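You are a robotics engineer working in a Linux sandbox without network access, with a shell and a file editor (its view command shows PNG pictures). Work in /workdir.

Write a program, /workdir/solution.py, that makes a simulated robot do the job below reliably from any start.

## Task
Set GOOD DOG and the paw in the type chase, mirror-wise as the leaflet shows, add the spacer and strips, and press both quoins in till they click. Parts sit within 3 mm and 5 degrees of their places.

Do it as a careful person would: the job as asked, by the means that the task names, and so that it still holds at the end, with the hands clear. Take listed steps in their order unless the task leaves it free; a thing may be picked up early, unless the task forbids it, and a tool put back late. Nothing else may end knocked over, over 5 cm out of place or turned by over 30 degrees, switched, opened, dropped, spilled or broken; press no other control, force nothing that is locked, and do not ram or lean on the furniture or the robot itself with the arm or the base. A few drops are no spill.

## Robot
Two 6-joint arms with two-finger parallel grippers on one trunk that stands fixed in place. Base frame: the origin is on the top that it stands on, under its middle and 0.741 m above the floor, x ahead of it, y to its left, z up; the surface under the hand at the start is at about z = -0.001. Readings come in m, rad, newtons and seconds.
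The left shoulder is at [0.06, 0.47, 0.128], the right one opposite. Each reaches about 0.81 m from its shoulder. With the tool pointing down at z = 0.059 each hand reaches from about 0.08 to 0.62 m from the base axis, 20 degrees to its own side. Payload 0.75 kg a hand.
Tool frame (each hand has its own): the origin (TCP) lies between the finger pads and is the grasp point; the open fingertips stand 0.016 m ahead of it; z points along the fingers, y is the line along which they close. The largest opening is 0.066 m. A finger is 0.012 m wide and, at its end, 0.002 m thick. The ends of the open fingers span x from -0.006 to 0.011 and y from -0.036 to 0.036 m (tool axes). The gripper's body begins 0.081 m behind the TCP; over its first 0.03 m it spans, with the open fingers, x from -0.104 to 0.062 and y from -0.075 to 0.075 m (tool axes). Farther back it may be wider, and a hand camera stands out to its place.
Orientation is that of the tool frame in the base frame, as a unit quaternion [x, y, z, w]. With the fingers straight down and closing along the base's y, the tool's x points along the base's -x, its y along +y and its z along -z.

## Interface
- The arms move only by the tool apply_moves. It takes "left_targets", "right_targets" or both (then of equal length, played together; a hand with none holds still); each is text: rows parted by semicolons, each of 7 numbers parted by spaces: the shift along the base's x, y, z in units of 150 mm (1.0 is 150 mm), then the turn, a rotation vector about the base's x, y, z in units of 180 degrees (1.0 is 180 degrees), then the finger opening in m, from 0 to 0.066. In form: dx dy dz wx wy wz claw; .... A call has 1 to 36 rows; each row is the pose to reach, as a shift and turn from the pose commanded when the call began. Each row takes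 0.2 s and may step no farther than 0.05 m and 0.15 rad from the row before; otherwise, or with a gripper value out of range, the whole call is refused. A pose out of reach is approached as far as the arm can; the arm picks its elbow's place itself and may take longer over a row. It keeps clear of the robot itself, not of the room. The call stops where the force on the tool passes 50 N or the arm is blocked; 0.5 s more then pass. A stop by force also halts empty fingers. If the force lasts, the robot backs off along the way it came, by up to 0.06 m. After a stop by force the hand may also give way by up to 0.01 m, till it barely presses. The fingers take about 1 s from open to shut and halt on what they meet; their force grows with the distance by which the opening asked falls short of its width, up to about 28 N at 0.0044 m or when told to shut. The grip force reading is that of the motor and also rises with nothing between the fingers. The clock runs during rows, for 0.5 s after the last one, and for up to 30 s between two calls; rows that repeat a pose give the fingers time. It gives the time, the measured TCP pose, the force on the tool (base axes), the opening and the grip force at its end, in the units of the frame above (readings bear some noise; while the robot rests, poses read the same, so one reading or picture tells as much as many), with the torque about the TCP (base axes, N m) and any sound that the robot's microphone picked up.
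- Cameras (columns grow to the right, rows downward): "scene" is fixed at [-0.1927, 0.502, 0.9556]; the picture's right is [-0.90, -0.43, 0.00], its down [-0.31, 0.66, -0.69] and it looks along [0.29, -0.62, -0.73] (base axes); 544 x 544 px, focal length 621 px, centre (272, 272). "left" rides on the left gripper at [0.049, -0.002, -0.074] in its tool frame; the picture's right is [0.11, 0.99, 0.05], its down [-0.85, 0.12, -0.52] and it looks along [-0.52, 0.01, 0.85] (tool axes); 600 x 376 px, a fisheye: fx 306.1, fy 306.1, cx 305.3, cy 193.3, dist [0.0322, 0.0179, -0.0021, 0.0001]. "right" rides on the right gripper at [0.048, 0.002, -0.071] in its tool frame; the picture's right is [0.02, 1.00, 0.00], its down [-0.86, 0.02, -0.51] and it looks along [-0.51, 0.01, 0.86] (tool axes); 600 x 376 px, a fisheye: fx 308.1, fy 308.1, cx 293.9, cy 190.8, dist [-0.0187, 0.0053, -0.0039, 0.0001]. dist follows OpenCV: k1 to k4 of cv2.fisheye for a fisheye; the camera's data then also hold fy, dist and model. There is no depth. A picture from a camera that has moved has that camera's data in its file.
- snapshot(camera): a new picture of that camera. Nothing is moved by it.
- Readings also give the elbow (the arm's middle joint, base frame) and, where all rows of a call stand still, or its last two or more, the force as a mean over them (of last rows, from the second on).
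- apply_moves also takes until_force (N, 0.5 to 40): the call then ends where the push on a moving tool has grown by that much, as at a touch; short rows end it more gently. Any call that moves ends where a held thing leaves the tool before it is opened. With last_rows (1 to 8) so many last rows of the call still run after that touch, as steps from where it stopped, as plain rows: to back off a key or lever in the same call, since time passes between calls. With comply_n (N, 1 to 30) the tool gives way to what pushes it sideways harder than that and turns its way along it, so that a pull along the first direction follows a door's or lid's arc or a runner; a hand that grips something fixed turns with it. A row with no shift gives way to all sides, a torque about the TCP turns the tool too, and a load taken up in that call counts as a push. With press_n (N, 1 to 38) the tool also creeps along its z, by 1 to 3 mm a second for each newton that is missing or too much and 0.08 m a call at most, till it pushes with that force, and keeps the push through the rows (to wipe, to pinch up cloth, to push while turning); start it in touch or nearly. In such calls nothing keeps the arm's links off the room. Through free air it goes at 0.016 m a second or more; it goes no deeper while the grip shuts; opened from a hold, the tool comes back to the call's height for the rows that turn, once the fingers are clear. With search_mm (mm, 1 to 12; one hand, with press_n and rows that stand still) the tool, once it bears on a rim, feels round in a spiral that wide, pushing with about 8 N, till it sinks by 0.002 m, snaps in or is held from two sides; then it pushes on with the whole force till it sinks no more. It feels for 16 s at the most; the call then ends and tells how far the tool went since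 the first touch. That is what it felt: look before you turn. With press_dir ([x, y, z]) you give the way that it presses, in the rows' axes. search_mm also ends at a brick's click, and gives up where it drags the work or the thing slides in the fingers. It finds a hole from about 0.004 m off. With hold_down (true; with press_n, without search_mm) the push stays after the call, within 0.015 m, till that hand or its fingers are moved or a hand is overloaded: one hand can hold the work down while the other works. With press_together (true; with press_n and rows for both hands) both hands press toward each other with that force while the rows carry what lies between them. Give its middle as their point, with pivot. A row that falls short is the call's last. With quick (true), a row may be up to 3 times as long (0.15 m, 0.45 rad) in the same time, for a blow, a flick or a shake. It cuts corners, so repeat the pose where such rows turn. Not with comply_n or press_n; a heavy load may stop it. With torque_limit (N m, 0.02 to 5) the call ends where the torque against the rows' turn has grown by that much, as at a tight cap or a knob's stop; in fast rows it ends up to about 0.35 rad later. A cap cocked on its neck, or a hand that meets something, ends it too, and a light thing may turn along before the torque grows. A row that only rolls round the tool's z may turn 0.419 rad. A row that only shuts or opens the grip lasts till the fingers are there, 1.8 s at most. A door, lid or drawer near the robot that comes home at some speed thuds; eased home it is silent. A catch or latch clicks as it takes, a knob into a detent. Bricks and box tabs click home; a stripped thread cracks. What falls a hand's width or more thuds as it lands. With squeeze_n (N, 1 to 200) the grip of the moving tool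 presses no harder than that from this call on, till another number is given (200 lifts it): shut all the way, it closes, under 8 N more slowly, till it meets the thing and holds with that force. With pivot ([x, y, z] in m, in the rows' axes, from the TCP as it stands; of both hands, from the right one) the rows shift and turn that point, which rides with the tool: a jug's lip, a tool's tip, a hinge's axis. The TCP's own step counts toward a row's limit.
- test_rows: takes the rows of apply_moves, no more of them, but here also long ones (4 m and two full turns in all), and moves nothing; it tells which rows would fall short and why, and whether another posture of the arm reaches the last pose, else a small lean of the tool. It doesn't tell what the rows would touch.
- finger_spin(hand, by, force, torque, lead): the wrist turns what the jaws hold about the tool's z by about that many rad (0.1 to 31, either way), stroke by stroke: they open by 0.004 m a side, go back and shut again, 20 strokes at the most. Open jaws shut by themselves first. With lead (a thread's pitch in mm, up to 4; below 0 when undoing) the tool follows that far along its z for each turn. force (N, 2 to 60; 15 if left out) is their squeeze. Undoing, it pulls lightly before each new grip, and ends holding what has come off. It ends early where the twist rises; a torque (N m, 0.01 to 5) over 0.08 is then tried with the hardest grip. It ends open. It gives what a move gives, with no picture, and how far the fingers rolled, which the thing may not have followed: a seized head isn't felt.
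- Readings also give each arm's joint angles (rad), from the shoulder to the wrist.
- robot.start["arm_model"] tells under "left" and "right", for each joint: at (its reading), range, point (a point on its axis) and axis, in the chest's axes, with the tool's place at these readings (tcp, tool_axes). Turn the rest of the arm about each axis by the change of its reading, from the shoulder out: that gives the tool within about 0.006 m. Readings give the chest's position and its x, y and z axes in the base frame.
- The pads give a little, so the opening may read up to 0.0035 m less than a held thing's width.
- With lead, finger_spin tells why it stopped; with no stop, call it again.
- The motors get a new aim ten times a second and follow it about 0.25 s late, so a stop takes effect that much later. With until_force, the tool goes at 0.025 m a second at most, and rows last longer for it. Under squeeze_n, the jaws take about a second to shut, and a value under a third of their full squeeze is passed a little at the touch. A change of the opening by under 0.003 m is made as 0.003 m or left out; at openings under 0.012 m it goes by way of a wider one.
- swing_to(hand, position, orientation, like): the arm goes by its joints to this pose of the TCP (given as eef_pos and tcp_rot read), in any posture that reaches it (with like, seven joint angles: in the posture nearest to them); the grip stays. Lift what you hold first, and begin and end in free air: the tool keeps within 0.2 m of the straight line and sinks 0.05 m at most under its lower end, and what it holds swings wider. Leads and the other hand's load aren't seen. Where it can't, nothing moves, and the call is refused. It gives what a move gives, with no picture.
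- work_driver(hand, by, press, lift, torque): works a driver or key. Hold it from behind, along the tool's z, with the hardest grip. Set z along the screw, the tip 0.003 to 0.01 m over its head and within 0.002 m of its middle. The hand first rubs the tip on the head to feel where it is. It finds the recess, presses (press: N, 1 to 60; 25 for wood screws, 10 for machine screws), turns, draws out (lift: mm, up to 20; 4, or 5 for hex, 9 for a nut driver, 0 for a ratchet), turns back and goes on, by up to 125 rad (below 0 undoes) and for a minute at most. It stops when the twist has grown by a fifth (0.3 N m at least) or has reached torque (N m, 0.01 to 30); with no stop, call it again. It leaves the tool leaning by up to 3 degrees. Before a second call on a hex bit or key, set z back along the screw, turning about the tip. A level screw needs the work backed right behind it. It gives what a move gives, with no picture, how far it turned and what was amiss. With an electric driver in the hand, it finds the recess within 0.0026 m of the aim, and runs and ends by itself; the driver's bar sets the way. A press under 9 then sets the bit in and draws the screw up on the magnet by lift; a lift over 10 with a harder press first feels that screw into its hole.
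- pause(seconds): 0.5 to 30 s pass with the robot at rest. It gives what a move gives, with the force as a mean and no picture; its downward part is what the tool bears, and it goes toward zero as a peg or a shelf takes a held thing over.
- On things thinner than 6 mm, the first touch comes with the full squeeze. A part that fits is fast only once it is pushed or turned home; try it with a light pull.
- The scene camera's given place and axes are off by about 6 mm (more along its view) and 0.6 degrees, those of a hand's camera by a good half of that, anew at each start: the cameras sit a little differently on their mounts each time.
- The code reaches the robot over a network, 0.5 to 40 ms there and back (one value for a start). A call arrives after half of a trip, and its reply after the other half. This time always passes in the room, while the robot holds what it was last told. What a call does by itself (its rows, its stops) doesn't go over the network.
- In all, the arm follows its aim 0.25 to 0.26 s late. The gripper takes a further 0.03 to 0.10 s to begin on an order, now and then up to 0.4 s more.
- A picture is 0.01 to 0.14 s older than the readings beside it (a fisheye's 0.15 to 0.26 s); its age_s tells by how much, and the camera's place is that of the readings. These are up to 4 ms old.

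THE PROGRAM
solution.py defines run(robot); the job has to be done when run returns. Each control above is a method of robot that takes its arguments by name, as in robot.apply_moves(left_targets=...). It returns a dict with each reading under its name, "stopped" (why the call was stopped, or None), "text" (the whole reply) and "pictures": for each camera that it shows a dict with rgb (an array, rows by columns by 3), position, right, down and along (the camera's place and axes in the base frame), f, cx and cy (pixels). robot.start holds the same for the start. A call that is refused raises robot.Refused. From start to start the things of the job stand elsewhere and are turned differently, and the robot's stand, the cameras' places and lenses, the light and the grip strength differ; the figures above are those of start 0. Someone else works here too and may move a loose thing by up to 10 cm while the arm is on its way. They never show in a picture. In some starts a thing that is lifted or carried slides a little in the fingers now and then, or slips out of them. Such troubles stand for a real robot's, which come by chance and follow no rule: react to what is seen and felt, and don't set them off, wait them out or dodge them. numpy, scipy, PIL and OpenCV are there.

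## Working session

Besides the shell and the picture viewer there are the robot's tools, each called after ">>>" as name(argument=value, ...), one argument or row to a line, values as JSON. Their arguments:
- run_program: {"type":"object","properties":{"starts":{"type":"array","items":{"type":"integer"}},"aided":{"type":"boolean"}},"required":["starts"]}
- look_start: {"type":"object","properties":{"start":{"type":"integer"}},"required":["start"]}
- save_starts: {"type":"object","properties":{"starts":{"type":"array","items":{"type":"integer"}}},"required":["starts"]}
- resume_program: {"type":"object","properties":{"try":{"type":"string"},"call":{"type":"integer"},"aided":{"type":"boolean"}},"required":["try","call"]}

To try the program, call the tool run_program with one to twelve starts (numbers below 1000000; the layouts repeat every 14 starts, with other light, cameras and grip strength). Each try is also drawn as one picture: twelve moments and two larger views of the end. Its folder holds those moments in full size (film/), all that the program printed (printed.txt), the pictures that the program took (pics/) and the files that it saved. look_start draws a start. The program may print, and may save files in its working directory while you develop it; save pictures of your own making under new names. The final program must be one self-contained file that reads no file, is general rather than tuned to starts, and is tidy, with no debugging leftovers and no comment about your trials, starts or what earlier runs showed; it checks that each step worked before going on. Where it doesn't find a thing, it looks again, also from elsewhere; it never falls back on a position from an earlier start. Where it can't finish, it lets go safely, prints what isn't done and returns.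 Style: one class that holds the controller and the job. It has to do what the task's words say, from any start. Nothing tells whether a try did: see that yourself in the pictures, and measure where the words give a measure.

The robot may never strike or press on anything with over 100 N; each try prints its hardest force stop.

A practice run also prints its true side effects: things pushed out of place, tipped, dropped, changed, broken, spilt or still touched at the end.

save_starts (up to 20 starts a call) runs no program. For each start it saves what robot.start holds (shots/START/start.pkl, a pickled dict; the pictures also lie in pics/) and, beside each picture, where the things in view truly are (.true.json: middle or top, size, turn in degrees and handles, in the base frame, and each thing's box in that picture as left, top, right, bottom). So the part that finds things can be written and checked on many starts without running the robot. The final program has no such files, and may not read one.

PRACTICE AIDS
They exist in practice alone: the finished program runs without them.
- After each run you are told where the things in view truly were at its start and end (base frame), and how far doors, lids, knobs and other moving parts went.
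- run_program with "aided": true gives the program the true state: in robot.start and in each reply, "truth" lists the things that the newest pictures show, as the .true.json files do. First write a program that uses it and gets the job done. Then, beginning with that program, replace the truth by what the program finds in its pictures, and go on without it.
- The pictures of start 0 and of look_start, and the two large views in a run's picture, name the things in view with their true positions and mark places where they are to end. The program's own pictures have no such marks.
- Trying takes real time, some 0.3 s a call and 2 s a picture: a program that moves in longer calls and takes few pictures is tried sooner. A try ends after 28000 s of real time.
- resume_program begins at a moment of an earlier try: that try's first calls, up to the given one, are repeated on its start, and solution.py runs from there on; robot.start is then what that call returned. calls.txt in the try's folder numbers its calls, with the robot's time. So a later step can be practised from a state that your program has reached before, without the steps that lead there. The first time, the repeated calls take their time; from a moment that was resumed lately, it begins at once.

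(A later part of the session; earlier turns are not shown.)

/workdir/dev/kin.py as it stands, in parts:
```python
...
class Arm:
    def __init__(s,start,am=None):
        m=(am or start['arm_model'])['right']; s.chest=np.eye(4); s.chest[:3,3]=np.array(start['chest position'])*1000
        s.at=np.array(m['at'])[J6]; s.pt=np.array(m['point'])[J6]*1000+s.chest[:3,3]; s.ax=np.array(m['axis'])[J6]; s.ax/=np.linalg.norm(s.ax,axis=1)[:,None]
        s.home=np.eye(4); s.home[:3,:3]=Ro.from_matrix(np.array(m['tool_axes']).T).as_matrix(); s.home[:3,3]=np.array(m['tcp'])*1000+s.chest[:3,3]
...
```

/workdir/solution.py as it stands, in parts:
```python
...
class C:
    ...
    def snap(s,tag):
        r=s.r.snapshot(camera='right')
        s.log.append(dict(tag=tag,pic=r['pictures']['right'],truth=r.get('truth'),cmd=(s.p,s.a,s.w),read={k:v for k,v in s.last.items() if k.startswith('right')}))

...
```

View /workdir/v/a.png

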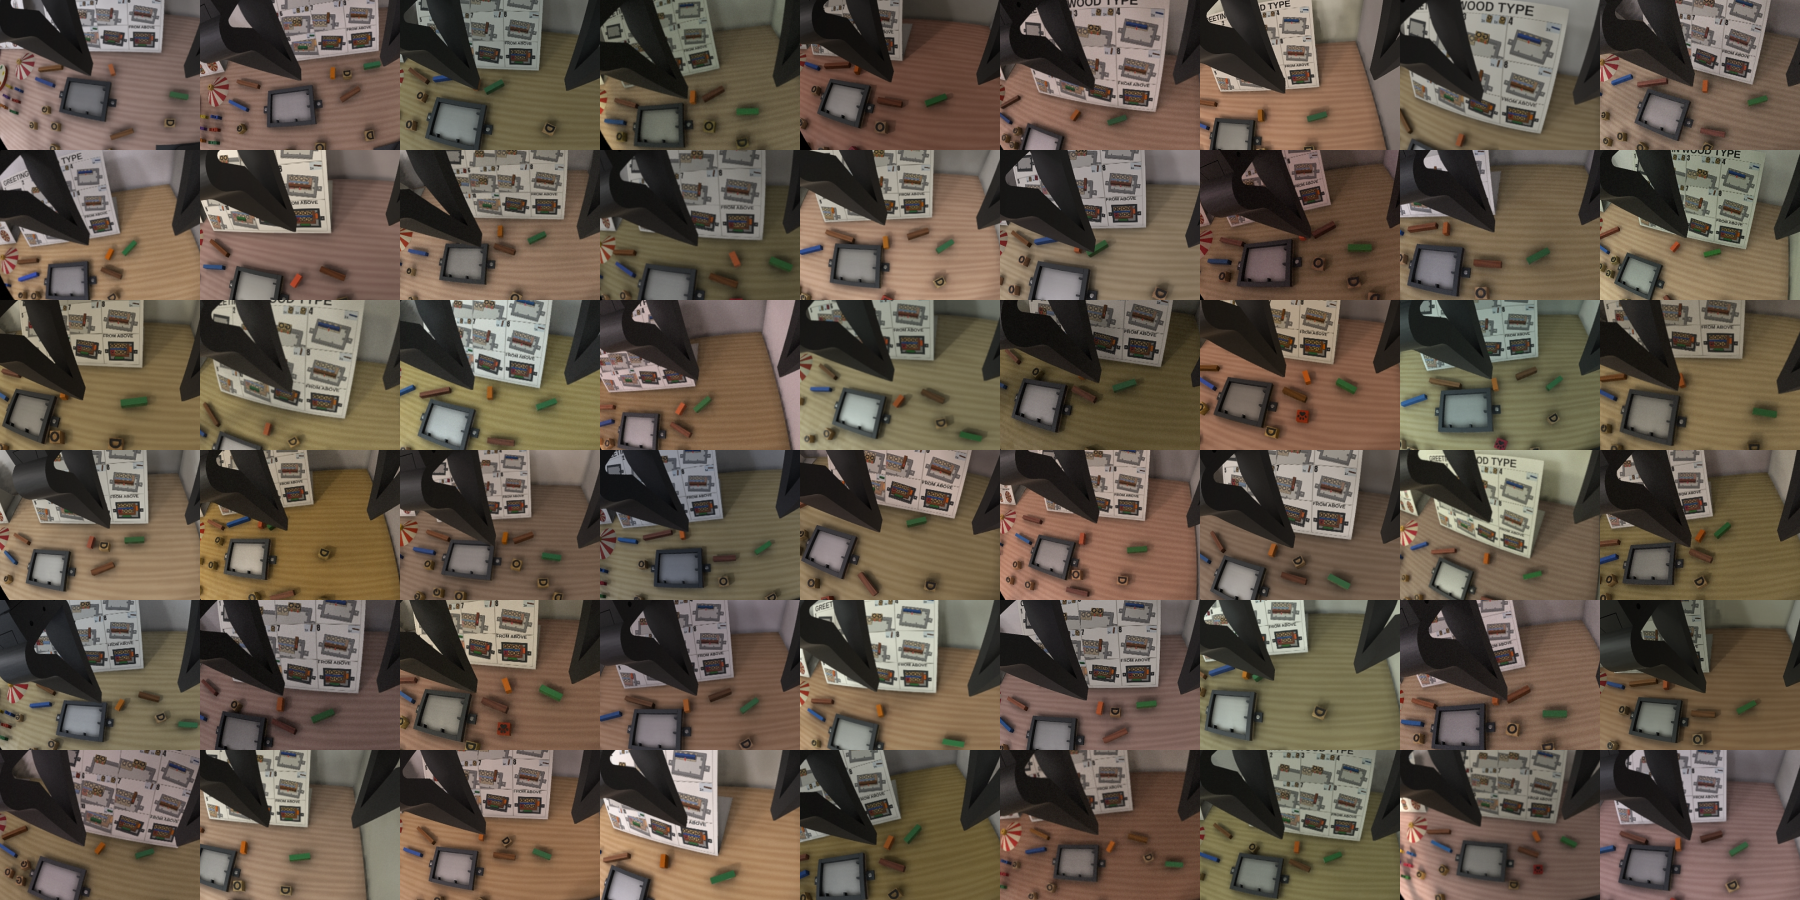

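```bash
cd /workdir/dev; mkdir -p src
cat > src/a_head.py <<'E'
"""Sets GOOD DOG and the paw in the type chase and locks the forme with its two quoins.

The right arm does the job and is guided by its own camera. Lengths are in mm, angles in rad,
poses are 4 x 4 matrices. The hand's frame is the tool frame moved to between the fingertips.
The chase's frame lies in the middle of its bed: x to the right and y to the top, as on the
leaflet. A part's frame lies in the middle of its body. The kit's measures are nominal; how
much larger or smaller this kit is, is measured.
"""
from itertools import product
from types import SimpleNamespace as Record

import cv2
import numpy as np
from scipy.ndimage import gaussian_filter1d
from scipy.optimize import least_squares
from scipy.spatial.transform import Rotation

X, Y, Z = np.eye(3)

# The hand.
OPEN = 66.0
TIP = np.array([3.0, 0.0, 15.8])
DOWN = np.diag([-1.0, 1.0, -1.0, 1.0])

# The chase: half its inner size, its walls, and the ribs that guide the quoins.
HALF_X, HALF_Y = 64.0, 46.85
WALL, WALL_TOP, BED = 11.7, 11.4, 3.0
RIB_WIDTH, RIB_LENGTH = 4.2, 9.0
FOOT_RIBS, SIDE_RIBS = (-41.55, 17.97), (-5.32, 33.9)


E
cat > src/b_geo.py <<'E'
class Typesetter:
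    """The controller and the job."""

    def __init__(self, robot):
        self.robot = robot
        self.reply = robot.start
        arm = robot.start["arm_model"]["right"]
        points = 1000 * (np.array(arm["point"] + [arm["tcp"]]) + robot.start["chest position"])
        self.shoulder = points[1]
        upper, fore, hand = np.diff(points[[1, 3, 5, 7]], axis=0)
        self.links = np.linalg.norm([upper, fore, hand], axis=1)
        outward = np.array([np.cos(arm["at"][0]), np.sin(arm["at"][0]), 0])
        self.crank = np.arctan2(upper @ outward, upper[2]) - arm["at"][1]
        self.limits = np.array(arm["range"])[[0, 1, 3, 4, 5, 6]].T

        # A joint rests `droop` off its command, and trails it by `play` the way it last went.
        self.command = self.frame(self.reading()[:3, 3]) @ DOWN
        self.droop = np.zeros(6)
        self.play = np.array([0.0035, 0.014, 0.009, 0.003, 0.003, 0.003])
        self.heading = np.zeros(6)
        self.opening = OPEN

        # Joint offsets (5), flex (4), flange (6), the chase's place and turn (4), the kit's scale.
        self.calibration = np.r_[np.zeros(19), 1.0]
        self.bracket = np.linalg.inv(self.reading()) @ self.camera_reading(robot.start["pictures"]["right"])
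        self.mount = self.frame(-TIP) @ self.bracket
        self.sightings = []
        self.chase = None
        self.chase_shape = self.make_chase()
        self.leaflet = None
        self.parts = []

    # ------------------------------------------------------------------ poses

    @staticmethod
    def frame(shift=(0, 0, 0), turn=(0, 0, 0)):
        """The pose (or poses) with this shift and rotation vector."""
        shift, turn = np.broadcast_arrays(np.asarray(shift, float), np.asarray(turn, float))
        pose = np.zeros(shift.shape[:-1] + (4, 4))
        pose[..., :3, :3] = Rotation.from_rotvec(turn.copy()).as_matrix()
        pose[..., :3, 3] = shift
        pose[..., 3, 3] = 1
        return pose

    @staticmethod
    def difference(a, b):
        """Shift and rotation vector from pose a to pose b, in a's axes."""
        step = np.linalg.inv(a) @ b
        return np.concatenate([step[..., :3, 3], Rotation.from_matrix(step[..., :3, :3]).as_rotvec()], -1)

    @staticmethod
    def apply(pose, points):
        return np.asarray(points) @ pose[:3, :3].T + pose[:3, 3]

    @staticmethod
    def yaw_of(pose):
        return np.arctan2(pose[1, 0], pose[0, 0])

    # ------------------------------------------------------------------ the arm

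    def reading(self):
        """The tool's pose as the motors tell it."""
        return self.frame(1000 * np.array(self.reply["right_eef_pos"]),
                          Rotation.from_quat(self.reply["right_tcp_rot"]).as_rotvec())

    def forward(self, joints):
        """The tool's pose at these joint angles."""
        waist, lift, elbow = np.moveaxis(joints[..., :3], -1, 0)
        upper = Rotation.from_euler("ZY", np.stack([waist, lift + self.crank], -1))
        fore = Rotation.from_euler("ZY", np.stack([waist, lift + elbow], -1))
        tool = fore * Rotation.from_euler("ZYZ", joints[..., 3:])
        place = self.shoulder + sum(turn.apply(Z * link) for turn, link in zip((upper, fore, tool), self.links))
        return self.frame(place, tool.as_rotvec())

    def inverse(self, pose):
        """The joint angles for a tool pose; the arm is stretched toward one that is too far."""
        upper, fore, hand = self.links
        x, y, z = np.moveaxis(pose[..., :3, 3] - hand * pose[..., :3, 2] - self.shoulder, -1, 0)
        span = np.sqrt(x * x + y * y + z * z)
        slope = np.arctan2(np.hypot(x, y), z)
        rise = np.arccos(np.clip((upper ** 2 + span ** 2 - fore ** 2) / (2 * upper * span), -1, 1))
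        fall = np.arccos(np.clip((fore ** 2 + span ** 2 - upper ** 2) / (2 * fore * span), -1, 1))
        waist, lift = np.arctan2(y, x), slope - rise - self.crank
        forearm = Rotation.from_euler("ZY", np.stack([waist, slope + fall], -1))
        wrist = (forearm.inv() * Rotation.from_matrix(pose[..., :3, :3])).as_euler("ZYZ")
        return np.concatenate([np.stack([waist, lift, slope + fall - lift], -1), wrist], -1)

    def joint_errors(self, joints, calibration):
        """How far the joints truly are from their readings: an offset, and a flex under weight."""
        lift, elbow, roll, pitch = np.moveaxis(joints[..., 1:5], -1, 0)
        fore = np.sin(lift + elbow)
        hand = fore * np.cos(pitch) * np.cos(roll) + np.cos(lift + elbow) * np.sin(pitch)
        load = np.stack([np.sin(lift + self.crank) + 0.7 * fore, fore, -fore * np.sin(pitch) * np.sin(roll), hand], -1)
        errors = np.zeros_like(joints)
        errors[..., 1:] = calibration[:5]
        errors[..., 1:5] += calibration[5:9] * load
        return errors

    def hand_at(self, joints, calibration=None):
        """Where the hand truly is at these joint readings."""
        calibration = self.calibration if calibration is None else calibration
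        flange = self.frame(TIP + calibration[9:12], calibration[12:15])
        return self.forward(joints + self.joint_errors(joints, calibration)) @ flange

    def joints_for(self, hand):
        """The joint readings at which the hand truly has this pose."""
        flange = self.frame(TIP + self.calibration[9:12], self.calibration[12:15])
        true = self.inverse(hand @ np.linalg.inv(flange))
        return true - self.joint_errors(true - self.joint_errors(true, self.calibration), self.calibration)

    def reachable(self, hand):
        joints = self.joints_for(hand)
        wrist = hand[..., :3, 3] - (self.links[2] + TIP[2]) * hand[..., :3, 2] - self.shoulder
        inside = (joints > self.limits[0] + 0.08) & (joints < self.limits[1] - 0.08)
        return inside.all(-1) & (joints[..., 4] > 0.3) & (np.linalg.norm(wrist, axis=-1) < self.links[:2].sum() - 15)

    @property
    def joints(self):
        return self.inverse(self.reading())

    @property
    def hand(self):
        return self.hand_at(self.joints)

    @property
    def width(self):
        return 1000 * self.reply["right_width"]

    @property
    def scale(self):
        return self.calibration[19]

    @property
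    def table(self):
        return self.calibration[17] - BED * self.scale

E
cat > src/c_move.py <<'E'
    # ------------------------------------------------------------------ moving

    def line(self, start, goal, step):
        """Hand poses from start (left out) to goal, at most `step` apart, the wrist within its range."""
        first, last = self.joints_for(start), self.joints_for(goal)
        shift = goal[:3, 3] - start[:3, 3]
        probe = self.hand_at(np.linspace(first, last, 9))
        turn = 8 * np.linalg.norm(self.difference(probe[:-1], probe[1:])[:, 3:], axis=1).max()
        count = int(max(np.linalg.norm(shift) / step, turn / 0.11)) + 1
        share = np.arange(1, count + 1)[:, None] / count
        poses = self.hand_at(first + share * (last - first))
        poses[:, :3, 3] = start[:3, 3] + share * shift
        return list(poses)

    def send(self, commands, **options):
        """Plays tool commands; tells whether they ran to their end."""
        for begin in range(0, len(commands), 24):
            rows = []
            for command in commands[begin:begin + 24]:
                turn = Rotation.from_matrix(command[:3, :3] @ self.command[:3, :3].T).as_rotvec()
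                row = *(command[:3, 3] - self.command[:3, 3]) / 150, *turn / np.pi, self.opening / 1000
                rows.append(" ".join(f"{value:.7f}" for value in row))
            self.reply = self.robot.apply_moves(right_targets=";".join(rows), **options)
            self.command = command
            if self.reply["stopped"]:
                self.command = self.forward(self.joints - self.droop + self.play * self.heading)
                return False
        return True

    def follow(self, poses, free=True, rest=1):
        """Leads the hand through poses, making up for droop and play. In free air it learns the droop."""
        goals = self.joints_for(np.array(poses))
        before, run = self.joints, np.zeros(6)
        commands = [self.command]
        for goal in goals:
            moving = abs(goal - before) > 0.0006
            heading = np.where(moving, np.sign(goal - before), self.heading)
            run = np.where(heading == self.heading, run, 0) + moving * abs(goal - before)
            before, self.heading = np.where(moving, goal, before), heading
            command = self.forward(goal - self.droop + self.play * heading)
            step = self.difference(commands[-1], command)
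            pieces = int(max(np.linalg.norm(step[:3]) / 48, np.linalg.norm(step[3:]) / 0.125)) + 1
            share = np.arange(1, pieces + 1)[:, None] / pieces
            commands += list(commands[-1] @ self.frame(share * step[:3], share * step[3:]))
        done = self.send(commands[1:] + commands[-1:] * rest)
        if done and free:
            miss = self.joints - goals[-1]
            self.droop += np.clip(miss, -0.03, 0.03) * np.where(run > 0.02, 0.8, 0.5)
        return done

    def move(self, *goals, step=25.0, free=True):
        """Moves the hand in straight lines through the goals."""
        poses = [self.hand]
        for goal in goals:
            poses += self.line(poses[-1], goal, step)
        return self.follow(poses[1:], free)

    def settle(self, goal, within=0.6, tries=4):
        """Corrects the hand's place in free air till it is close to the goal."""
        for _ in range(tries):
            if np.linalg.norm((self.hand[:3, 3] - goal[:3, 3]) * [1, 1, 0.7]) < within:
                break
            if not self.move(goal):
                return False
        return True

    def grip(self, opening):
        self.opening = float(np.clip(opening, 0, OPEN))
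        self.send([self.command] * 3)

    def upright(self, place, yaw):
        """The hand pointing down at a place, its camera looking along yaw."""
        return self.frame(place, Z * yaw) @ DOWN

    def park_left_arm(self):
        """Takes the idle hand to its own side if it hangs over the work."""
        place = np.array(self.reply["left_eef_pos"])
        if place[1] > 0.35:
            return
        up = Z * max(0.0, 0.32 - place[2])
        aside = np.array([0.30 - place[0], 0.42 - place[1], up[2]])
        shifts = np.vstack([np.linspace(0 * up, up, 6)[1:], np.linspace(up, aside, 21)[1:]]) / 0.15
        rows = [f"{x:.5f} {y:.5f} {z:.5f} 0 0 0 {OPEN / 1000}" for x, y, z in shifts]
        self.reply = self.robot.apply_moves(left_targets=";".join(rows))

E
cat > src/d_cam.py <<'E'
    # ------------------------------------------------------------------ the camera

    def camera_reading(self, picture):
        axes = np.transpose([picture["right"], picture["down"], picture["along"]])
        return self.frame(1000 * np.array(picture["position"]), Rotation.from_matrix(axes).as_rotvec())

    def look(self):
        """Takes a picture with the hand's camera."""
        picture = self.robot.snapshot(camera="right")["pictures"]["right"]
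        joints = self.inverse(self.camera_reading(picture) @ np.linalg.inv(self.bracket))
        return Record(image=np.asarray(picture["rgb"], np.float32), joints=joints, width=self.width,
                      clear=self.clear_of_fingers(self.width))

    def eye(self, view):
        """The camera's true pose for a view."""
        return self.hand_at(view.joints) @ self.mount

    def project(self, points):
        """Pixels of points given in the camera's frame."""
        lens = self.robot.start["pictures"]["right"]
        radius = np.maximum(np.hypot(points[..., 0], points[..., 1]), 1e-9)
        angle = np.arctan2(radius, points[..., 2])
        bent = angle * np.polyval([*lens["dist"][::-1], 1], np.minimum(angle, 1.4) ** 2) / radius
        return points[..., :2] * bent[..., None] * (lens["f"], lens["fy"]) + (lens["cx"], lens["cy"])

    @staticmethod
    def sample(image, pixels, border=cv2.BORDER_REPLICATE):
        flat = pixels.reshape(-1, pixels.shape[-2], 2).astype(np.float32)
        values = cv2.remap(image, flat, None, cv2.INTER_LINEAR, borderMode=border)
        return values.reshape(pixels.shape[:-1] + image.shape[2:])

    def in_sight(self, view, pixels):
        return self.sample(view.clear, pixels, cv2.BORDER_CONSTANT) > 0.99

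    @staticmethod
    def finger_corners(width, side, rise):
        """Corners of a finger's section `rise` above its tip: near inner, far inner, near outer."""
        inner, outer = width / 2 + 0.093 * rise, width / 2 + 1.5 + 0.443 * rise
        near, far = 5 + 0.196 * rise, -5 - 0.349 * rise
        return np.array([(near, side * inner, -rise), (far, side * inner, -rise), (near, side * outer, -rise)])

    def clear_of_fingers(self, width):
        """The part of the picture that the fingers leave free."""
        covered = np.zeros(np.shape(self.robot.start["pictures"]["right"]["rgb"])[:2], np.uint8)
        for side, rise in product((-1, 1), range(0, 80, 8)):
            corners = np.vstack([self.finger_corners(width, side, rise + more) for more in (0, 8)])
            if rise >= 48:
                corners = np.vstack([corners, corners + (3, side * 25, 0)])
            pixels = self.project(self.apply(np.linalg.inv(self.mount), corners))
            cv2.fillConvexPoly(covered, cv2.convexHull(np.int32(pixels.round())), 1)
        clear = 1 - cv2.dilate(covered, np.ones((7, 7), np.uint8)).astype(np.float32)
        clear[:2] = clear[-2:] = clear[:, :12] = clear[:, -12:] = 0
        return clear

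    def viewpoint(self, spot, distance, yaw, lean=(0, 0, 0)):
        """The hand pose that shows a spot in the free part of the picture, ahead of the fingers."""
        lens = self.robot.start["pictures"]["right"]
        tip = self.apply(np.linalg.inv(self.mount), 5 * X)
        angle = 0.55 * np.arctan2(tip[1], tip[2]) - 0.45 * lens["cy"] / lens["fy"]
        ahead = self.apply(self.mount, distance * np.array([0, np.sin(angle), np.cos(angle)]))
        return self.frame(spot, lean) @ self.upright((0, 0, 0), yaw) @ self.frame(-ahead * (1, 0, 1))

    def plan_view(self, view, plane, half, pitch=1.0):
        """The picture laid onto a square of a plane (columns along its x), and what of that is in sight."""
        ticks = np.arange(-round(half / pitch), round(half / pitch) + 1) * pitch
        x, y = np.meshgrid(ticks, ticks)
        pixels = self.project(self.apply(np.linalg.inv(self.eye(view)) @ plane, np.stack([x, y, 0 * x], -1)))
        return self.sample(view.image, pixels), self.in_sight(view, pixels)

    # ------------------------------------------------------------------ fitting shapes to edges

    @staticmethod
    def pieces(start, end, face, other_face, length=5.0):
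        """An edge cut into pieces: each has its two ends and the normals of the faces that meet there."""
        ends = np.linspace(start, end, max(1, round(np.linalg.norm(np.subtract(end, start)) / length)) + 1)
        return [(a, b, face, other_face) for a, b in zip(ends[:-1], ends[1:])]

    def make_chase(self):
        x, y, rib = HALF_X, HALF_Y, RIB_WIDTH / 2
        ribs = [(at - rib, -y, at + rib, RIB_LENGTH - y) for at in FOOT_RIBS]
        ribs += [(x - RIB_LENGTH, at - rib, x, at + rib) for at in SIDE_RIBS]
        outer = (-x - WALL, -y - WALL, x + WALL, y + WALL)
        walls = [(*outer[:2], -x, outer[3]), (x, *outer[1:]), (*outer[:3], -y), (outer[0], y, *outer[2:])]
        edges = []
        for box, way in [(outer, 1), ((-x, -y, x, y), -1)] + [(box, 1) for box in ribs]:
            corners = np.array([(box[i], box[j], 0) for i, j in ((0, 1), (2, 1), (2, 3), (0, 3))])
            for a, b in zip(corners, np.roll(corners, -1, 0)):
                face = way * np.cross(b - a, Z) / np.linalg.norm(b - a)
                edges += self.pieces(a + WALL_TOP * Z, b + WALL_TOP * Z, face, Z)
                if box != outer:
                    edges += self.pieces(a, b, face, face)
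        boxes = [((*box[:2], -BED), (*box[2:], WALL_TOP)) for box in walls + ribs]
        return Record(edges=np.array(edges), boxes=np.array(boxes))

    def edge_candidates(self, view, pixels, reach, masked=True):
        """For each edge piece: its normal, and the offsets and strengths of sharp steps beside it."""
        along = pixels[:, -1] - pixels[:, 0]
        normal = along[:, ::-1] * (-1, 1) / (np.linalg.norm(along, axis=1, keepdims=True) + 1e-9)
        offsets = np.arange(-reach - 5, reach + 5.1, 0.5)
        comb = pixels[:, :, None] + normal[:, None, None] * offsets[:, None]
        profile = self.sample(view.image, comb).mean(1)
        fine, broad = (2 * gaussian_filter1d(profile, blur, axis=1, order=1, mode="nearest") for blur in (1.6, 6))
        sharp = np.maximum(((fine - broad) * fine).sum(2), 0) / (np.linalg.norm(fine, axis=2) + 1e-6)
        strength = sharp / np.sqrt(3 * gaussian_filter1d(profile.mean(2), 3, axis=1, mode="nearest") + 30)
        strength *= abs(offsets) <= reach
        if masked:
            strength *= self.in_sight(view, comb[:, 0]) & self.in_sight(view, comb[:, -1])
        left, middle, right = sharp[:, :-2], sharp[:, 1:-1], sharp[:, 2:]
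        peaks = np.where((middle > left) & (middle >= right), strength[:, 1:-1], 0)
        exact = offsets[1:-1] + np.clip(0.25 * (left - right) / np.minimum(left - 2 * middle + right, -1e-6), -1, 1)
        best = np.argsort(-peaks, axis=1)[:, :4]
        return normal, np.take_along_axis(exact, best, 1), np.take_along_axis(peaks, best, 1)

    def hidden(self, points, eye, solids):
        """Which points the solids (pairs of shape and pose) hide from the eye."""
        blocked = np.zeros(points.shape[:-1], bool)
        for shape, pose in solids:
            local = self.apply(np.linalg.inv(pose), points)[..., None, :]
            ray = self.apply(np.linalg.inv(pose), eye) - local + 1e-9
            low = (shape.boxes[:, 0] * self.scale + 0.2 - local) / ray
            high = (shape.boxes[:, 1] * self.scale - 0.2 - local) / ray
            blocked |= (np.maximum(np.minimum(low, high).max(-1), 0) < np.maximum(low, high).min(-1)).any(-1)
        return blocked

    def fit(self, view, shape, guess, spread, blurs=(3, 2, 1.3, 0.9), solids=()):
        """Fits a shape's pose to the picture's edges.

        `spread` tells how far it may be from the guess (shift and turn, in its own axes) and `blurs`
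        how many pixels an edge may be off, round by round. The result tells what share of the edges
        in sight was found (`support`), how many were in sight, and how sure the pose is.
        """
        eye = self.eye(view)
        to_camera = np.linalg.inv(eye)
        prior = np.diag(1 / np.square(spread))
        nudges = self.frame(0.01 * np.eye(6)[:, :3], 0.0001 * np.eye(6)[:, 3:])
        found = Record(pose=guess, support=0.0, count=0, share=0.0, sureness=np.zeros((6, 6)))
        for blur in blurs:
            pose = found.pose
            ends = shape.edges[:, :2] * self.scale
            sight = self.apply(np.linalg.inv(pose), eye[:3, 3]) - ends.mean(1)
            facing = np.einsum("nfk,nk->nf", shape.edges[:, 2:], sight).max(1) > 0.1 * np.linalg.norm(sight, axis=1)
            seen = facing & self.in_sight(view, self.project(self.apply(to_camera @ pose, ends))).all(1)
            seen &= ~self.hidden(self.apply(pose, ends), eye[:3, 3], [(shape, pose), *solids]).any(1)
            if seen.sum() < 6:
                return Record(pose=guess, support=0.0, count=0, share=0.0, sureness=np.zeros((6, 6)))
            points = ends[seen, :1] + np.linspace(0.08, 0.92, 7)[:, None] * (ends[seen, 1:] - ends[seen, :1])
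            pixels = self.project(self.apply(to_camera @ pose, points))
            normal, offsets, strength = self.edge_candidates(view, pixels, np.ceil(2.5 * blur + 1))
            trust = strength ** 2 / (strength ** 2 + (0.08 + 0.04 * blur) ** 2)
            for _ in range(4):
                moved = np.array([self.apply(to_camera @ each, points[:, 3]) for each in (pose, *(pose @ nudges))])
                across = ((self.project(moved) - pixels[:, 3]) * normal).sum(2)
                slope = (across[1:] - across[0]).T / np.repeat([0.01, 0.0001], 3)
                gaps = offsets - across[0][:, None]
                votes = trust * np.exp(-0.5 * (gaps / blur) ** 2)
                weight = 1 / (votes.sum(1) + 0.3) / blur ** 2
                sureness = slope.T @ (slope * (votes.sum(1) * weight)[:, None])
                pull = slope.T @ ((votes * gaps).sum(1) * weight) - prior @ self.difference(guess, pose)
                step = np.linalg.solve(sureness + prior, pull)
                pose = pose @ self.frame(step[:3], step[3:])
            found = Record(pose=pose, support=votes.max(1).mean(), count=seen.sum(),
                           share=seen.sum() / facing.sum(), sureness=sureness)
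        return found

E
cat > src/e_calib.py <<'E'
    # ------------------------------------------------------------------ calibration

    def calibrate_mount(self, views):
        """Finds where the camera sits on the hand from the outline of the open fingers."""
        view = Record(image=np.percentile([each.image for each in views], 75, axis=0).astype(np.float32))
        edges = []
        for side in (-1, 1):
            tip, low, high = (self.finger_corners(views[0].width, side, rise) for rise in (0, 2, 25))
            edges += self.pieces(tip[0] - 1.5 * X, tip[1] + 1.5 * X, Z, Z, 2)
            edges += self.pieces(low[1], high[1], Z, Z, 4) + self.pieces(low[2], high[2], Z, Z, 4)
        ends = np.array(edges)[:, :2]
        points = ends[:, :1] + np.linspace(0, 1, 7)[:, None] * (ends[:, 1:] - ends[:, :1])
        for reach in (36, 24, 16, 8, 4, 3):
            to_camera = np.linalg.inv(self.mount)
            pixels = self.project(self.apply(to_camera, points))
            normal, offsets, _ = self.edge_candidates(view, pixels, reach, masked=False)

            def gaps(shift):
                moved = self.project(self.apply(to_camera, points[:, 3] - shift))
                return ((moved - pixels[:, 3]) * normal).sum(1) - offsets[:, 0]

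            solved = least_squares(gaps, np.zeros(3), loss="soft_l1", f_scale=reach / 10)
            self.mount = self.frame(solved.x) @ self.mount
        for each in views:
            each.clear = self.clear_of_fingers(each.width)
        return np.median(abs(solved.fun)) < 1

    def spot_chase(self, view, around):
        """Looks for the chase's dark frame anywhere near a point of the table."""
        pitch, half = 2.0, 280
        image, seen = self.plan_view(view, self.frame(around), half, pitch)
        shade = np.log(image.mean(2) + 5)
        shade[~seen] = np.median(shade[seen])
        x, y = np.meshgrid(*[np.arange(-55, 56) * pitch] * 2)
        matches = []
        for yaw, size in product(np.radians(np.arange(-180, 0, 4)), (0.9, 1.0, 1.1)):
            out = np.maximum(abs(x * np.cos(yaw) + y * np.sin(yaw)) / size - HALF_X,
                             abs(y * np.cos(yaw) - x * np.sin(yaw)) / size - HALF_Y)
            bands = [np.float32((out > low) & (out < low + WALL)) for low in (-WALL - 6, 0, WALL + 2)]
            bed, wall, table = (cv2.matchTemplate(shade, band / band.sum(), cv2.TM_CCORR) for band in bands)
            _, score, _, corner = cv2.minMaxLoc(np.minimum(bed, table) + 0.5 * (bed + table) - 2 * wall)
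            matches.append((score, yaw, size, corner))
        _, yaw, size, corner = max(matches)
        eye = self.eye(view)[:3, 3]
        place = around + (*((np.array(corner) + 55) * pitch - half), 0)
        place = eye + (place - eye) * self.scale / size - 0.7 * WALL_TOP * Z
        tilts = 0.07 * np.array([0 * X, X, -X, Y, -Y])
        fits = [self.fit(view, self.chase_shape, self.frame(place, tilt) @ self.frame(turn=Z * (yaw + flip)),
                         (20, 20, 30, 0.1, 0.1, 0.1), (6, 4, 3, 2, 2, 1.3, 0.9))
                for flip, tilt in product((0, np.pi), tilts)]
        return max(fits, key=lambda found: found.support)

    def note_sighting(self, view, found):
        """Keeps a sighting of the chase for the calibration."""
        doubt = np.linalg.inv(found.sureness + 1e-4 * np.eye(6)) + np.diag([0.2] * 3 + [0.002] * 3) ** 2
        seen = np.linalg.inv(self.eye(view)) @ found.pose
        seen[:3, 3] /= self.scale
        self.sightings.append((view.joints, seen, np.linalg.inv(np.linalg.cholesky(doubt))))

    def calibrate_arm(self):
        """Fits the arm's errors, the chase's place and the kit's scale to all sightings of the chase."""
        joints, seen, weights = map(np.array, zip(*self.sightings))
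        spread = np.array([0.03, 0.03, 0.08, 0.06, 0.06] + [0.012] * 4 + [1.0] * 3 + [0.006] * 3)

        def misfit(values):
            scaled = seen.copy()
            scaled[:, :3, 3] *= values[19]
            chase = self.frame(values[15:18], Z * values[18])
            gaps = self.difference(self.hand_at(joints, values) @ self.mount @ scaled, chase)
            return np.r_[np.einsum("nij,nj->ni", weights, gaps).ravel(), values[:15] / spread, (values[19] - 1) / 0.06]

        self.calibration = least_squares(misfit, self.calibration, loss="soft_l1", f_scale=2,
                                         x_scale=np.r_[spread, 10, 10, 10, 0.03, 0.03]).x
        self.chase = self.frame(self.calibration[15:18], Z * self.calibration[18])

    def find_chase(self):
        """Finds the chase and learns the arm's errors by viewing it from several sides."""
        views = []
        spots = np.array([(330, -170, 10), (250, -130, 10), (380, -100, 10)], float)
        for spot in spots:
            self.move(self.viewpoint(spot, 340, 0.3))
            views.append(self.look())
        if not self.calibrate_mount(views):
            raise RuntimeError("the fingers were not found in the hand camera's picture")
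        fits = [self.spot_chase(view, spot) for view, spot in zip(views, spots)]
        view, found = max(zip(views, fits), key=lambda pair: pair[1].support ** 2 * pair[1].count)
        if found.support < 0.4:
            raise RuntimeError("the chase was not found")
        self.calibration[15:19] = *found.pose[:3, 3], self.yaw_of(found.pose)
        self.note_sighting(view, found)
        self.calibrate_arm()
        stations = [(240, 0.0, (0, 0)), (190, -0.8, (0.3, 0)), (150, 0.0, (0, 0)), (180, 0.8, (0, -0.35)),
                    (150, 1.6, (0, 0)), (200, 2.3, (-0.25, 0)), (160, 3.1, (0, 0)), (260, 1.6, (0.2, 0))]
        for distance, yaw, lean in stations:
            self.move(self.viewpoint(self.chase[:3, 3], distance, yaw, (*lean, 0)))
            views.append(self.look())
            self.sight_chase(views[-1], (8, 6, 4, 3, 2, 1.3, 0.9))
        self.sightings = []
        for view in views:
            found = self.fit(view, self.chase_shape, self.chase, (5, 5, 5, 0.02, 0.02, 0.02))
            if found.support > 0.4:
                self.note_sighting(view, found)
        if len(self.sightings) < 6:
            raise RuntimeError("the chase was not seen well enough to guide the arm")
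        self.calibrate_arm()
        return views

    def sight_chase(self, view, blurs):
        fits = [self.fit(view, self.chase_shape, self.chase, (10, 10, 10, 0.02, 0.02, 0.05), blurs[skip:])
                for skip in (0, 3)]
        found = max(fits, key=lambda each: each.support)
        if found.support > 0.4:
            self.note_sighting(view, found)
            self.calibrate_arm()
        return found

E
cat > build.py <<'E'
import sys,glob,os
d=os.path.dirname(os.path.abspath(__file__))
s=''.join(open(f).read() for f in sorted(glob.glob(d+'/src/*.py'))).rstrip()+'\n'
open(d+'/sol.py','w').write(s)
for f in sys.argv[1:]: s+='\n\n'+open(d+'/'+f).read()
open(d+'/../solution.py','w').write(s)
compile(s,'solution.py','exec')
E
cat > hook.py <<'E'
import pickle as _pk, copy as _cp, time as _tm, traceback as _tb, sys as _sys
np.set_printoptions(suppress=True,linewidth=200,precision=2)
class _Spy:
    def __init__(s,r): s._r=r; s.start=r.start; s.Refused=r.Refused; s.truth=r.start.get('truth'); s.n=0; s.calls=[]
    def __getattr__(s,k):
        def f(**a):
            o=getattr(s._r,k)(**a); s.n+=1
            if o.get('truth'): s.truth=o['truth']
            s.calls.append((s.n,k,a,{x:y for x,y in o.items() if x not in('pictures','truth')}))
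            return o
        return f
class Dev(Typesetter):
    def __init__(s,r):
        s.log=[]; s.out=open('trace.txt','w'); super().__init__(_Spy(r))
    def say(s,*a): print('[%d/%d %.0fs]'%(s.robot.n,len(s.log)-1,s.reply['time']),*a,file=s.out,flush=True)
    def state(s): return _cp.deepcopy({k:v for k,v in s.__dict__.items() if k not in('robot','log','out','reply','chase_shape','shapes','sightings')})
    def look(s):
        v=super().look()
        s.log.append(dict(image=v.image.astype(np.uint8),joints=v.joints,width=v.width,truth=s.robot.truth,n=s.robot.n,by=_sys._getframe(1).f_code.co_name,state=s.state()))
        return v
    def dump(s):
        for l in s.log: l['image']=cv2.imencode('.png',l['image'])[1]
        _pk.dump(dict(log=s.log,start=s.robot.start,state=s.state(),sightings=s.sightings,calls=s.robot.calls),open('log.pkl','wb'))
def run(robot):
    s=Dev(robot); t=_tm.time(); c=_tm.process_time()
    try: main(s)
    except Exception: print(_tb.format_exc()[-900:])
    s.dump(); print('real %.0f cpu %.0f looks %d'%(_tm.time()-t,_tm.process_time()-c,len(s.log)))
E
cat > x1.py <<'E'
def main(s):
    s.park_left_arm()
    s.find_chase()
    print((s.calibration[:9]*1000).round(),s.calibration[9:12],s.calibration[15:19],round(s.scale,4),len(s.sightings))
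    for x,y,yaw in [(430,20,.3),(310,20,.2),(170,10,.6),(110,-140,1.0),(80,-290,1.3),(210,-290,.8),(220,-420,.2),(330,-380,0),(440,-370,0),(440,-180,0)]:
        h=s.viewpoint((x,y,0),250,yaw)
        for lean in (0,.1,.2,.3,.4,.5):
            h=s.viewpoint((x,y,0),250,yaw,(lean*.8,-lean*.6,0))
            if s.reachable(h): break
        s.move(h); s.look(); s.say(x,y,lean,s.hand[:3,3]-h[:3,3],s.reply['stopped'],s.droop*1000)
E
python3 build.py hook.py x1.py
```

```text
(no output)
```

>>> run_program(
  starts=[0,4],
  aided=true,
)

```text
start 0: the program ran to its end; ended at 47 s after 42 calls; force stops 0; side effects: none; picture: runs/008_start0/film.png
truly, at the start (base frame, m): letter d block middle [0.051, -0.312, 0.011], turned -123.0 degrees; letter o block middle [0.186, -0.051, 0.011], turned 4.0 degrees; letter o block middle [0.133, -0.235, 0.011], turned 125.0 degrees; letter g block middle [0.165, 0.053, 0.011], turned -81.0 degrees; paw type block middle [0.085, -0.152, 0.011], turned 91.0 degrees; letter g block middle [0.233, 0.0, 0.011], turned -164.0 degrees; letter o block middle [0.109, -0.053, 0.011], turned -102.0 degrees; letter d block middle [0.232, -0.398, 0.011], turned -2.0 degrees; blue line spacer middle [0.334, 0.039, 0.008], turned -100.0 degrees; short wooden strip middle [0.196, -0.267, 0.008], turned -66.0 degrees; long wooden strip middle [0.39, 0.029, 0.008], turned -82.0 degrees; short quoin middle [0.391, -0.221, 0.011], turned -68.0 degrees; long quoin middle [0.31, -0.426, 0.011], turned -102.0 degrees; carousel deck middle [0.322, 0.398, 0.093], turned -93.0 degrees; carousel ceiling middle [0.431, 0.577, 0.015], turned -93.0 degrees; carousel pole middle [0.243, 0.55, 0.061], turned -93.0 degrees
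truly, at the end (base frame, m): letter d block middle [0.051, -0.312, 0.011], turned -123.0 degrees; letter o block middle [0.186, -0.051, 0.011], turned 4.0 degrees; letter o block middle [0.133, -0.235, 0.011], turned 125.0 degrees; letter g block middle [0.165, 0.053, 0.011], turned -81.0 degrees; paw type block middle [0.085, -0.152, 0.011], turned 91.0 degrees; letter g block middle [0.233, 0.0, 0.011], turned -164.0 degrees; letter o block middle [0.109, -0.053, 0.011], turned -102.0 degrees; letter d block middle [0.232, -0.398, 0.011], turned -2.0 degrees; blue line spacer middle [0.334, 0.039, 0.008], turned -100.0 degrees; short wooden strip middle [0.196, -0.267, 0.008], turned -66.0 degrees; long wooden strip middle [0.39, 0.029, 0.008], turned -82.0 degrees; short quoin middle [0.391, -0.221, 0.011], turned -68.0 degrees; long quoin middle [0.31, -0.426, 0.011], turned -102.0 degrees; leaflet middle [0.562, -0.171, 0.132], turned -91.0 degrees; carousel deck middle [0.322, 0.398, 0.093], turned -93.0 degrees; carousel ceiling middle [0.431, 0.577, 0.015], turned -93.0 degrees
[-18.  15.  93.  15. -24.   8. -19.  14.  -0.] [ 0.77 -0.24  0.88] [ 281.86 -131.12    6.68   -1.59] 1.0395 11
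real 38 cpu 4 looks 21

start 4: the program ran to its end; ended at 50 s after 42 calls; force stops 0; side effects: none; picture: runs/008_start4/film.png
truly, at the start (base frame, m): letter d block middle [0.059, -0.306, 0.005], turned -90.0 degrees; letter o block middle [0.154, -0.132, 0.005], turned 26.0 degrees; letter o block middle [0.257, -0.285, 0.005], turned 94.0 degrees; letter g block middle [0.141, -0.057, 0.005], turned -57.0 degrees; paw type block middle [0.18, -0.225, 0.005], turned 58.0 degrees; letter g block middle [0.203, -0.02, 0.005], turned 164.0 degrees; letter o block middle [0.317, -0.033, 0.005], turned -82.0 degrees; letter d block middle [0.192, -0.402, 0.005], turned 19.0 degrees; blue line spacer middle [0.406, 0.055, 0.002], turned -98.0 degrees; short wooden strip middle [0.323, -0.294, 0.002], turned -93.0 degrees; long wooden strip middle [0.419, -0.076, 0.002], turned -83.0 degrees; short quoin middle [0.412, -0.171, 0.004], turned -80.0 degrees; long quoin middle [0.336, -0.407, 0.004], turned -65.0 degrees; carousel ceiling middle [0.425, 0.566, 0.009], turned -92.0 degrees; carousel pole middle [0.238, 0.534, 0.057], turned -92.0 degrees; carousel deck middle [0.32, 0.384, 0.089], turned -92.0 degrees
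truly, at the end (base frame, m): letter d block middle [0.059, -0.306, 0.005], turned -90.0 degrees; letter o block middle [0.154, -0.132, 0.005], turned 26.0 degrees; letter o block middle [0.257, -0.285, 0.005], turned 94.0 degrees; letter g block middle [0.141, -0.057, 0.005], turned -57.0 degrees; paw type block middle [0.18, -0.225, 0.005], turned 58.0 degrees; letter g block middle [0.203, -0.02, 0.005], turned 164.0 degrees; letter o block middle [0.317, -0.033, 0.005], turned -82.0 degrees; letter d block middle [0.192, -0.402, 0.005], turned 19.0 degrees; blue line spacer middle [0.406, 0.055, 0.002], turned -98.0 degrees; short wooden strip middle [0.323, -0.294, 0.002], turned -93.0 degrees; long wooden strip middle [0.419, -0.076, 0.002], turned -83.0 degrees; short quoin middle [0.412, -0.171, 0.004], turned -80.0 degrees; long quoin middle [0.336, -0.407, 0.004], turned -65.0 degrees; leaflet middle [0.552, -0.104, 0.121], turned -91.0 degrees; carousel ceiling middle [0.425, 0.566, 0.009], turned -92.0 degrees; carousel pole middle [0.238, 0.534, 0.057], turned -92.0 degrees
[ -3.   3. -24.   3.  -6.   2.  -5.   5.   0.] [ 0.43 -0.06 -0.09] [ 307.21 -158.59    0.98   -1.6 ] 0.981 11
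real 39 cpu 4 looks 21
```

```bash
cd /workdir; cat runs/008_start0/trace.txt runs/008_start4/trace.txt | cut -c1-120
```

```text
[24/11 32s] 430 20 0.2 [-0.71  2.49 -6.47] None [ 3.76 18.92 -6.3  -7.74 12.17  2.13]
[26/12 34s] 310 20 0.1 [-2.15  1.36 -3.72] None [ 6.83 26.28 -9.48 -6.59 13.89  0.92]
[28/13 36s] 170 10 0 [-2.6  -0.27 -0.07] None [ 7.74 22.15 -2.4  -2.09  9.62  0.35]
[30/14 38s] 110 -140 0 [ 1.29 -1.82  4.5 ] None [ 3.19  6.8   2.67 -1.34  6.87  1.87]
[32/15 40s] 80 -290 0 [ 9.88 58.04  0.73] stopped in row 6 (right hand): the arm was blocked (upper arm on something out
[34/16 41s] 210 -290 0 [-96.15  50.08  -4.  ] stopped in row 4 (right hand): the arm was blocked (upper arm on something
[36/17 42s] 220 -420 0 [-124.95  157.5   -21.13] stopped in row 3 (right hand): the arm was blocked (upper arm on someth
[38/18 43s] 330 -380 0 [-231.    108.48  -25.54] stopped in row 3 (right hand): the arm was blocked (upper arm on someth
[40/19 44s] 440 -370 0 [-331.35   95.05  -26.07] stopped in row 3 (right hand): the arm was blocked (upper arm on someth
[42/20 48s] 440 -180 0 [-2.69 -1.   -5.6 ] None [ 6.94  3.22 23.38 -6.45 -4.6  -1.28]
[24/11 33s] 430 20 0.2 [ 0.28  3.21 -5.91] None [  1.89  25.47 -17.23  -3.33  15.2    1.65]
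[26/12 34s] 310 20 0.1 [-0.64 -1.08 -3.42] None [  1.1   26.8  -10.73  -1.81  13.92  -3.93]
[28/13 36s] 170 10 0 [-1.46 -0.52 -0.61] None [  2.14  27.42 -10.05  -0.22  16.34  -3.25]
[30/14 38s] 110 -140 0 [ 2.35 -1.29  3.08] None [-2.74 15.33 -5.17 -1.51 12.02 -4.5 ]
[32/15 40s] 80 -290 0 [ 7.38 42.7  -0.93] stopped in row 7 (right hand): the arm was blocked (upper arm on something out
[34/16 42s] 210 -290 0 [2.9  6.44 1.41] None [  6.71  32.25 -22.16  -3.67  10.92  12.35]
[36/17 44s] 220 -420 0 [-3.94  3.66 -0.6 ] None [ 30.24  14.77 -11.51  -3.36   6.17  33.93]
[38/18 46s] 330 -380 0 [ 2.31 -1.9  -1.48] None [ 24.05  25.43 -17.46  -1.34   9.4   29.19]
[40/19 47s] 440 -370 0 [ 2.15 -4.19 -2.19] None [ 15.18  30.81 -18.51  -2.13   7.62  19.12]
[42/20 50s] 440 -180 0 [ 2.7  -0.2   1.63] None [ 11.96  42.08 -40.56  -1.94  24.57  15.79]
```

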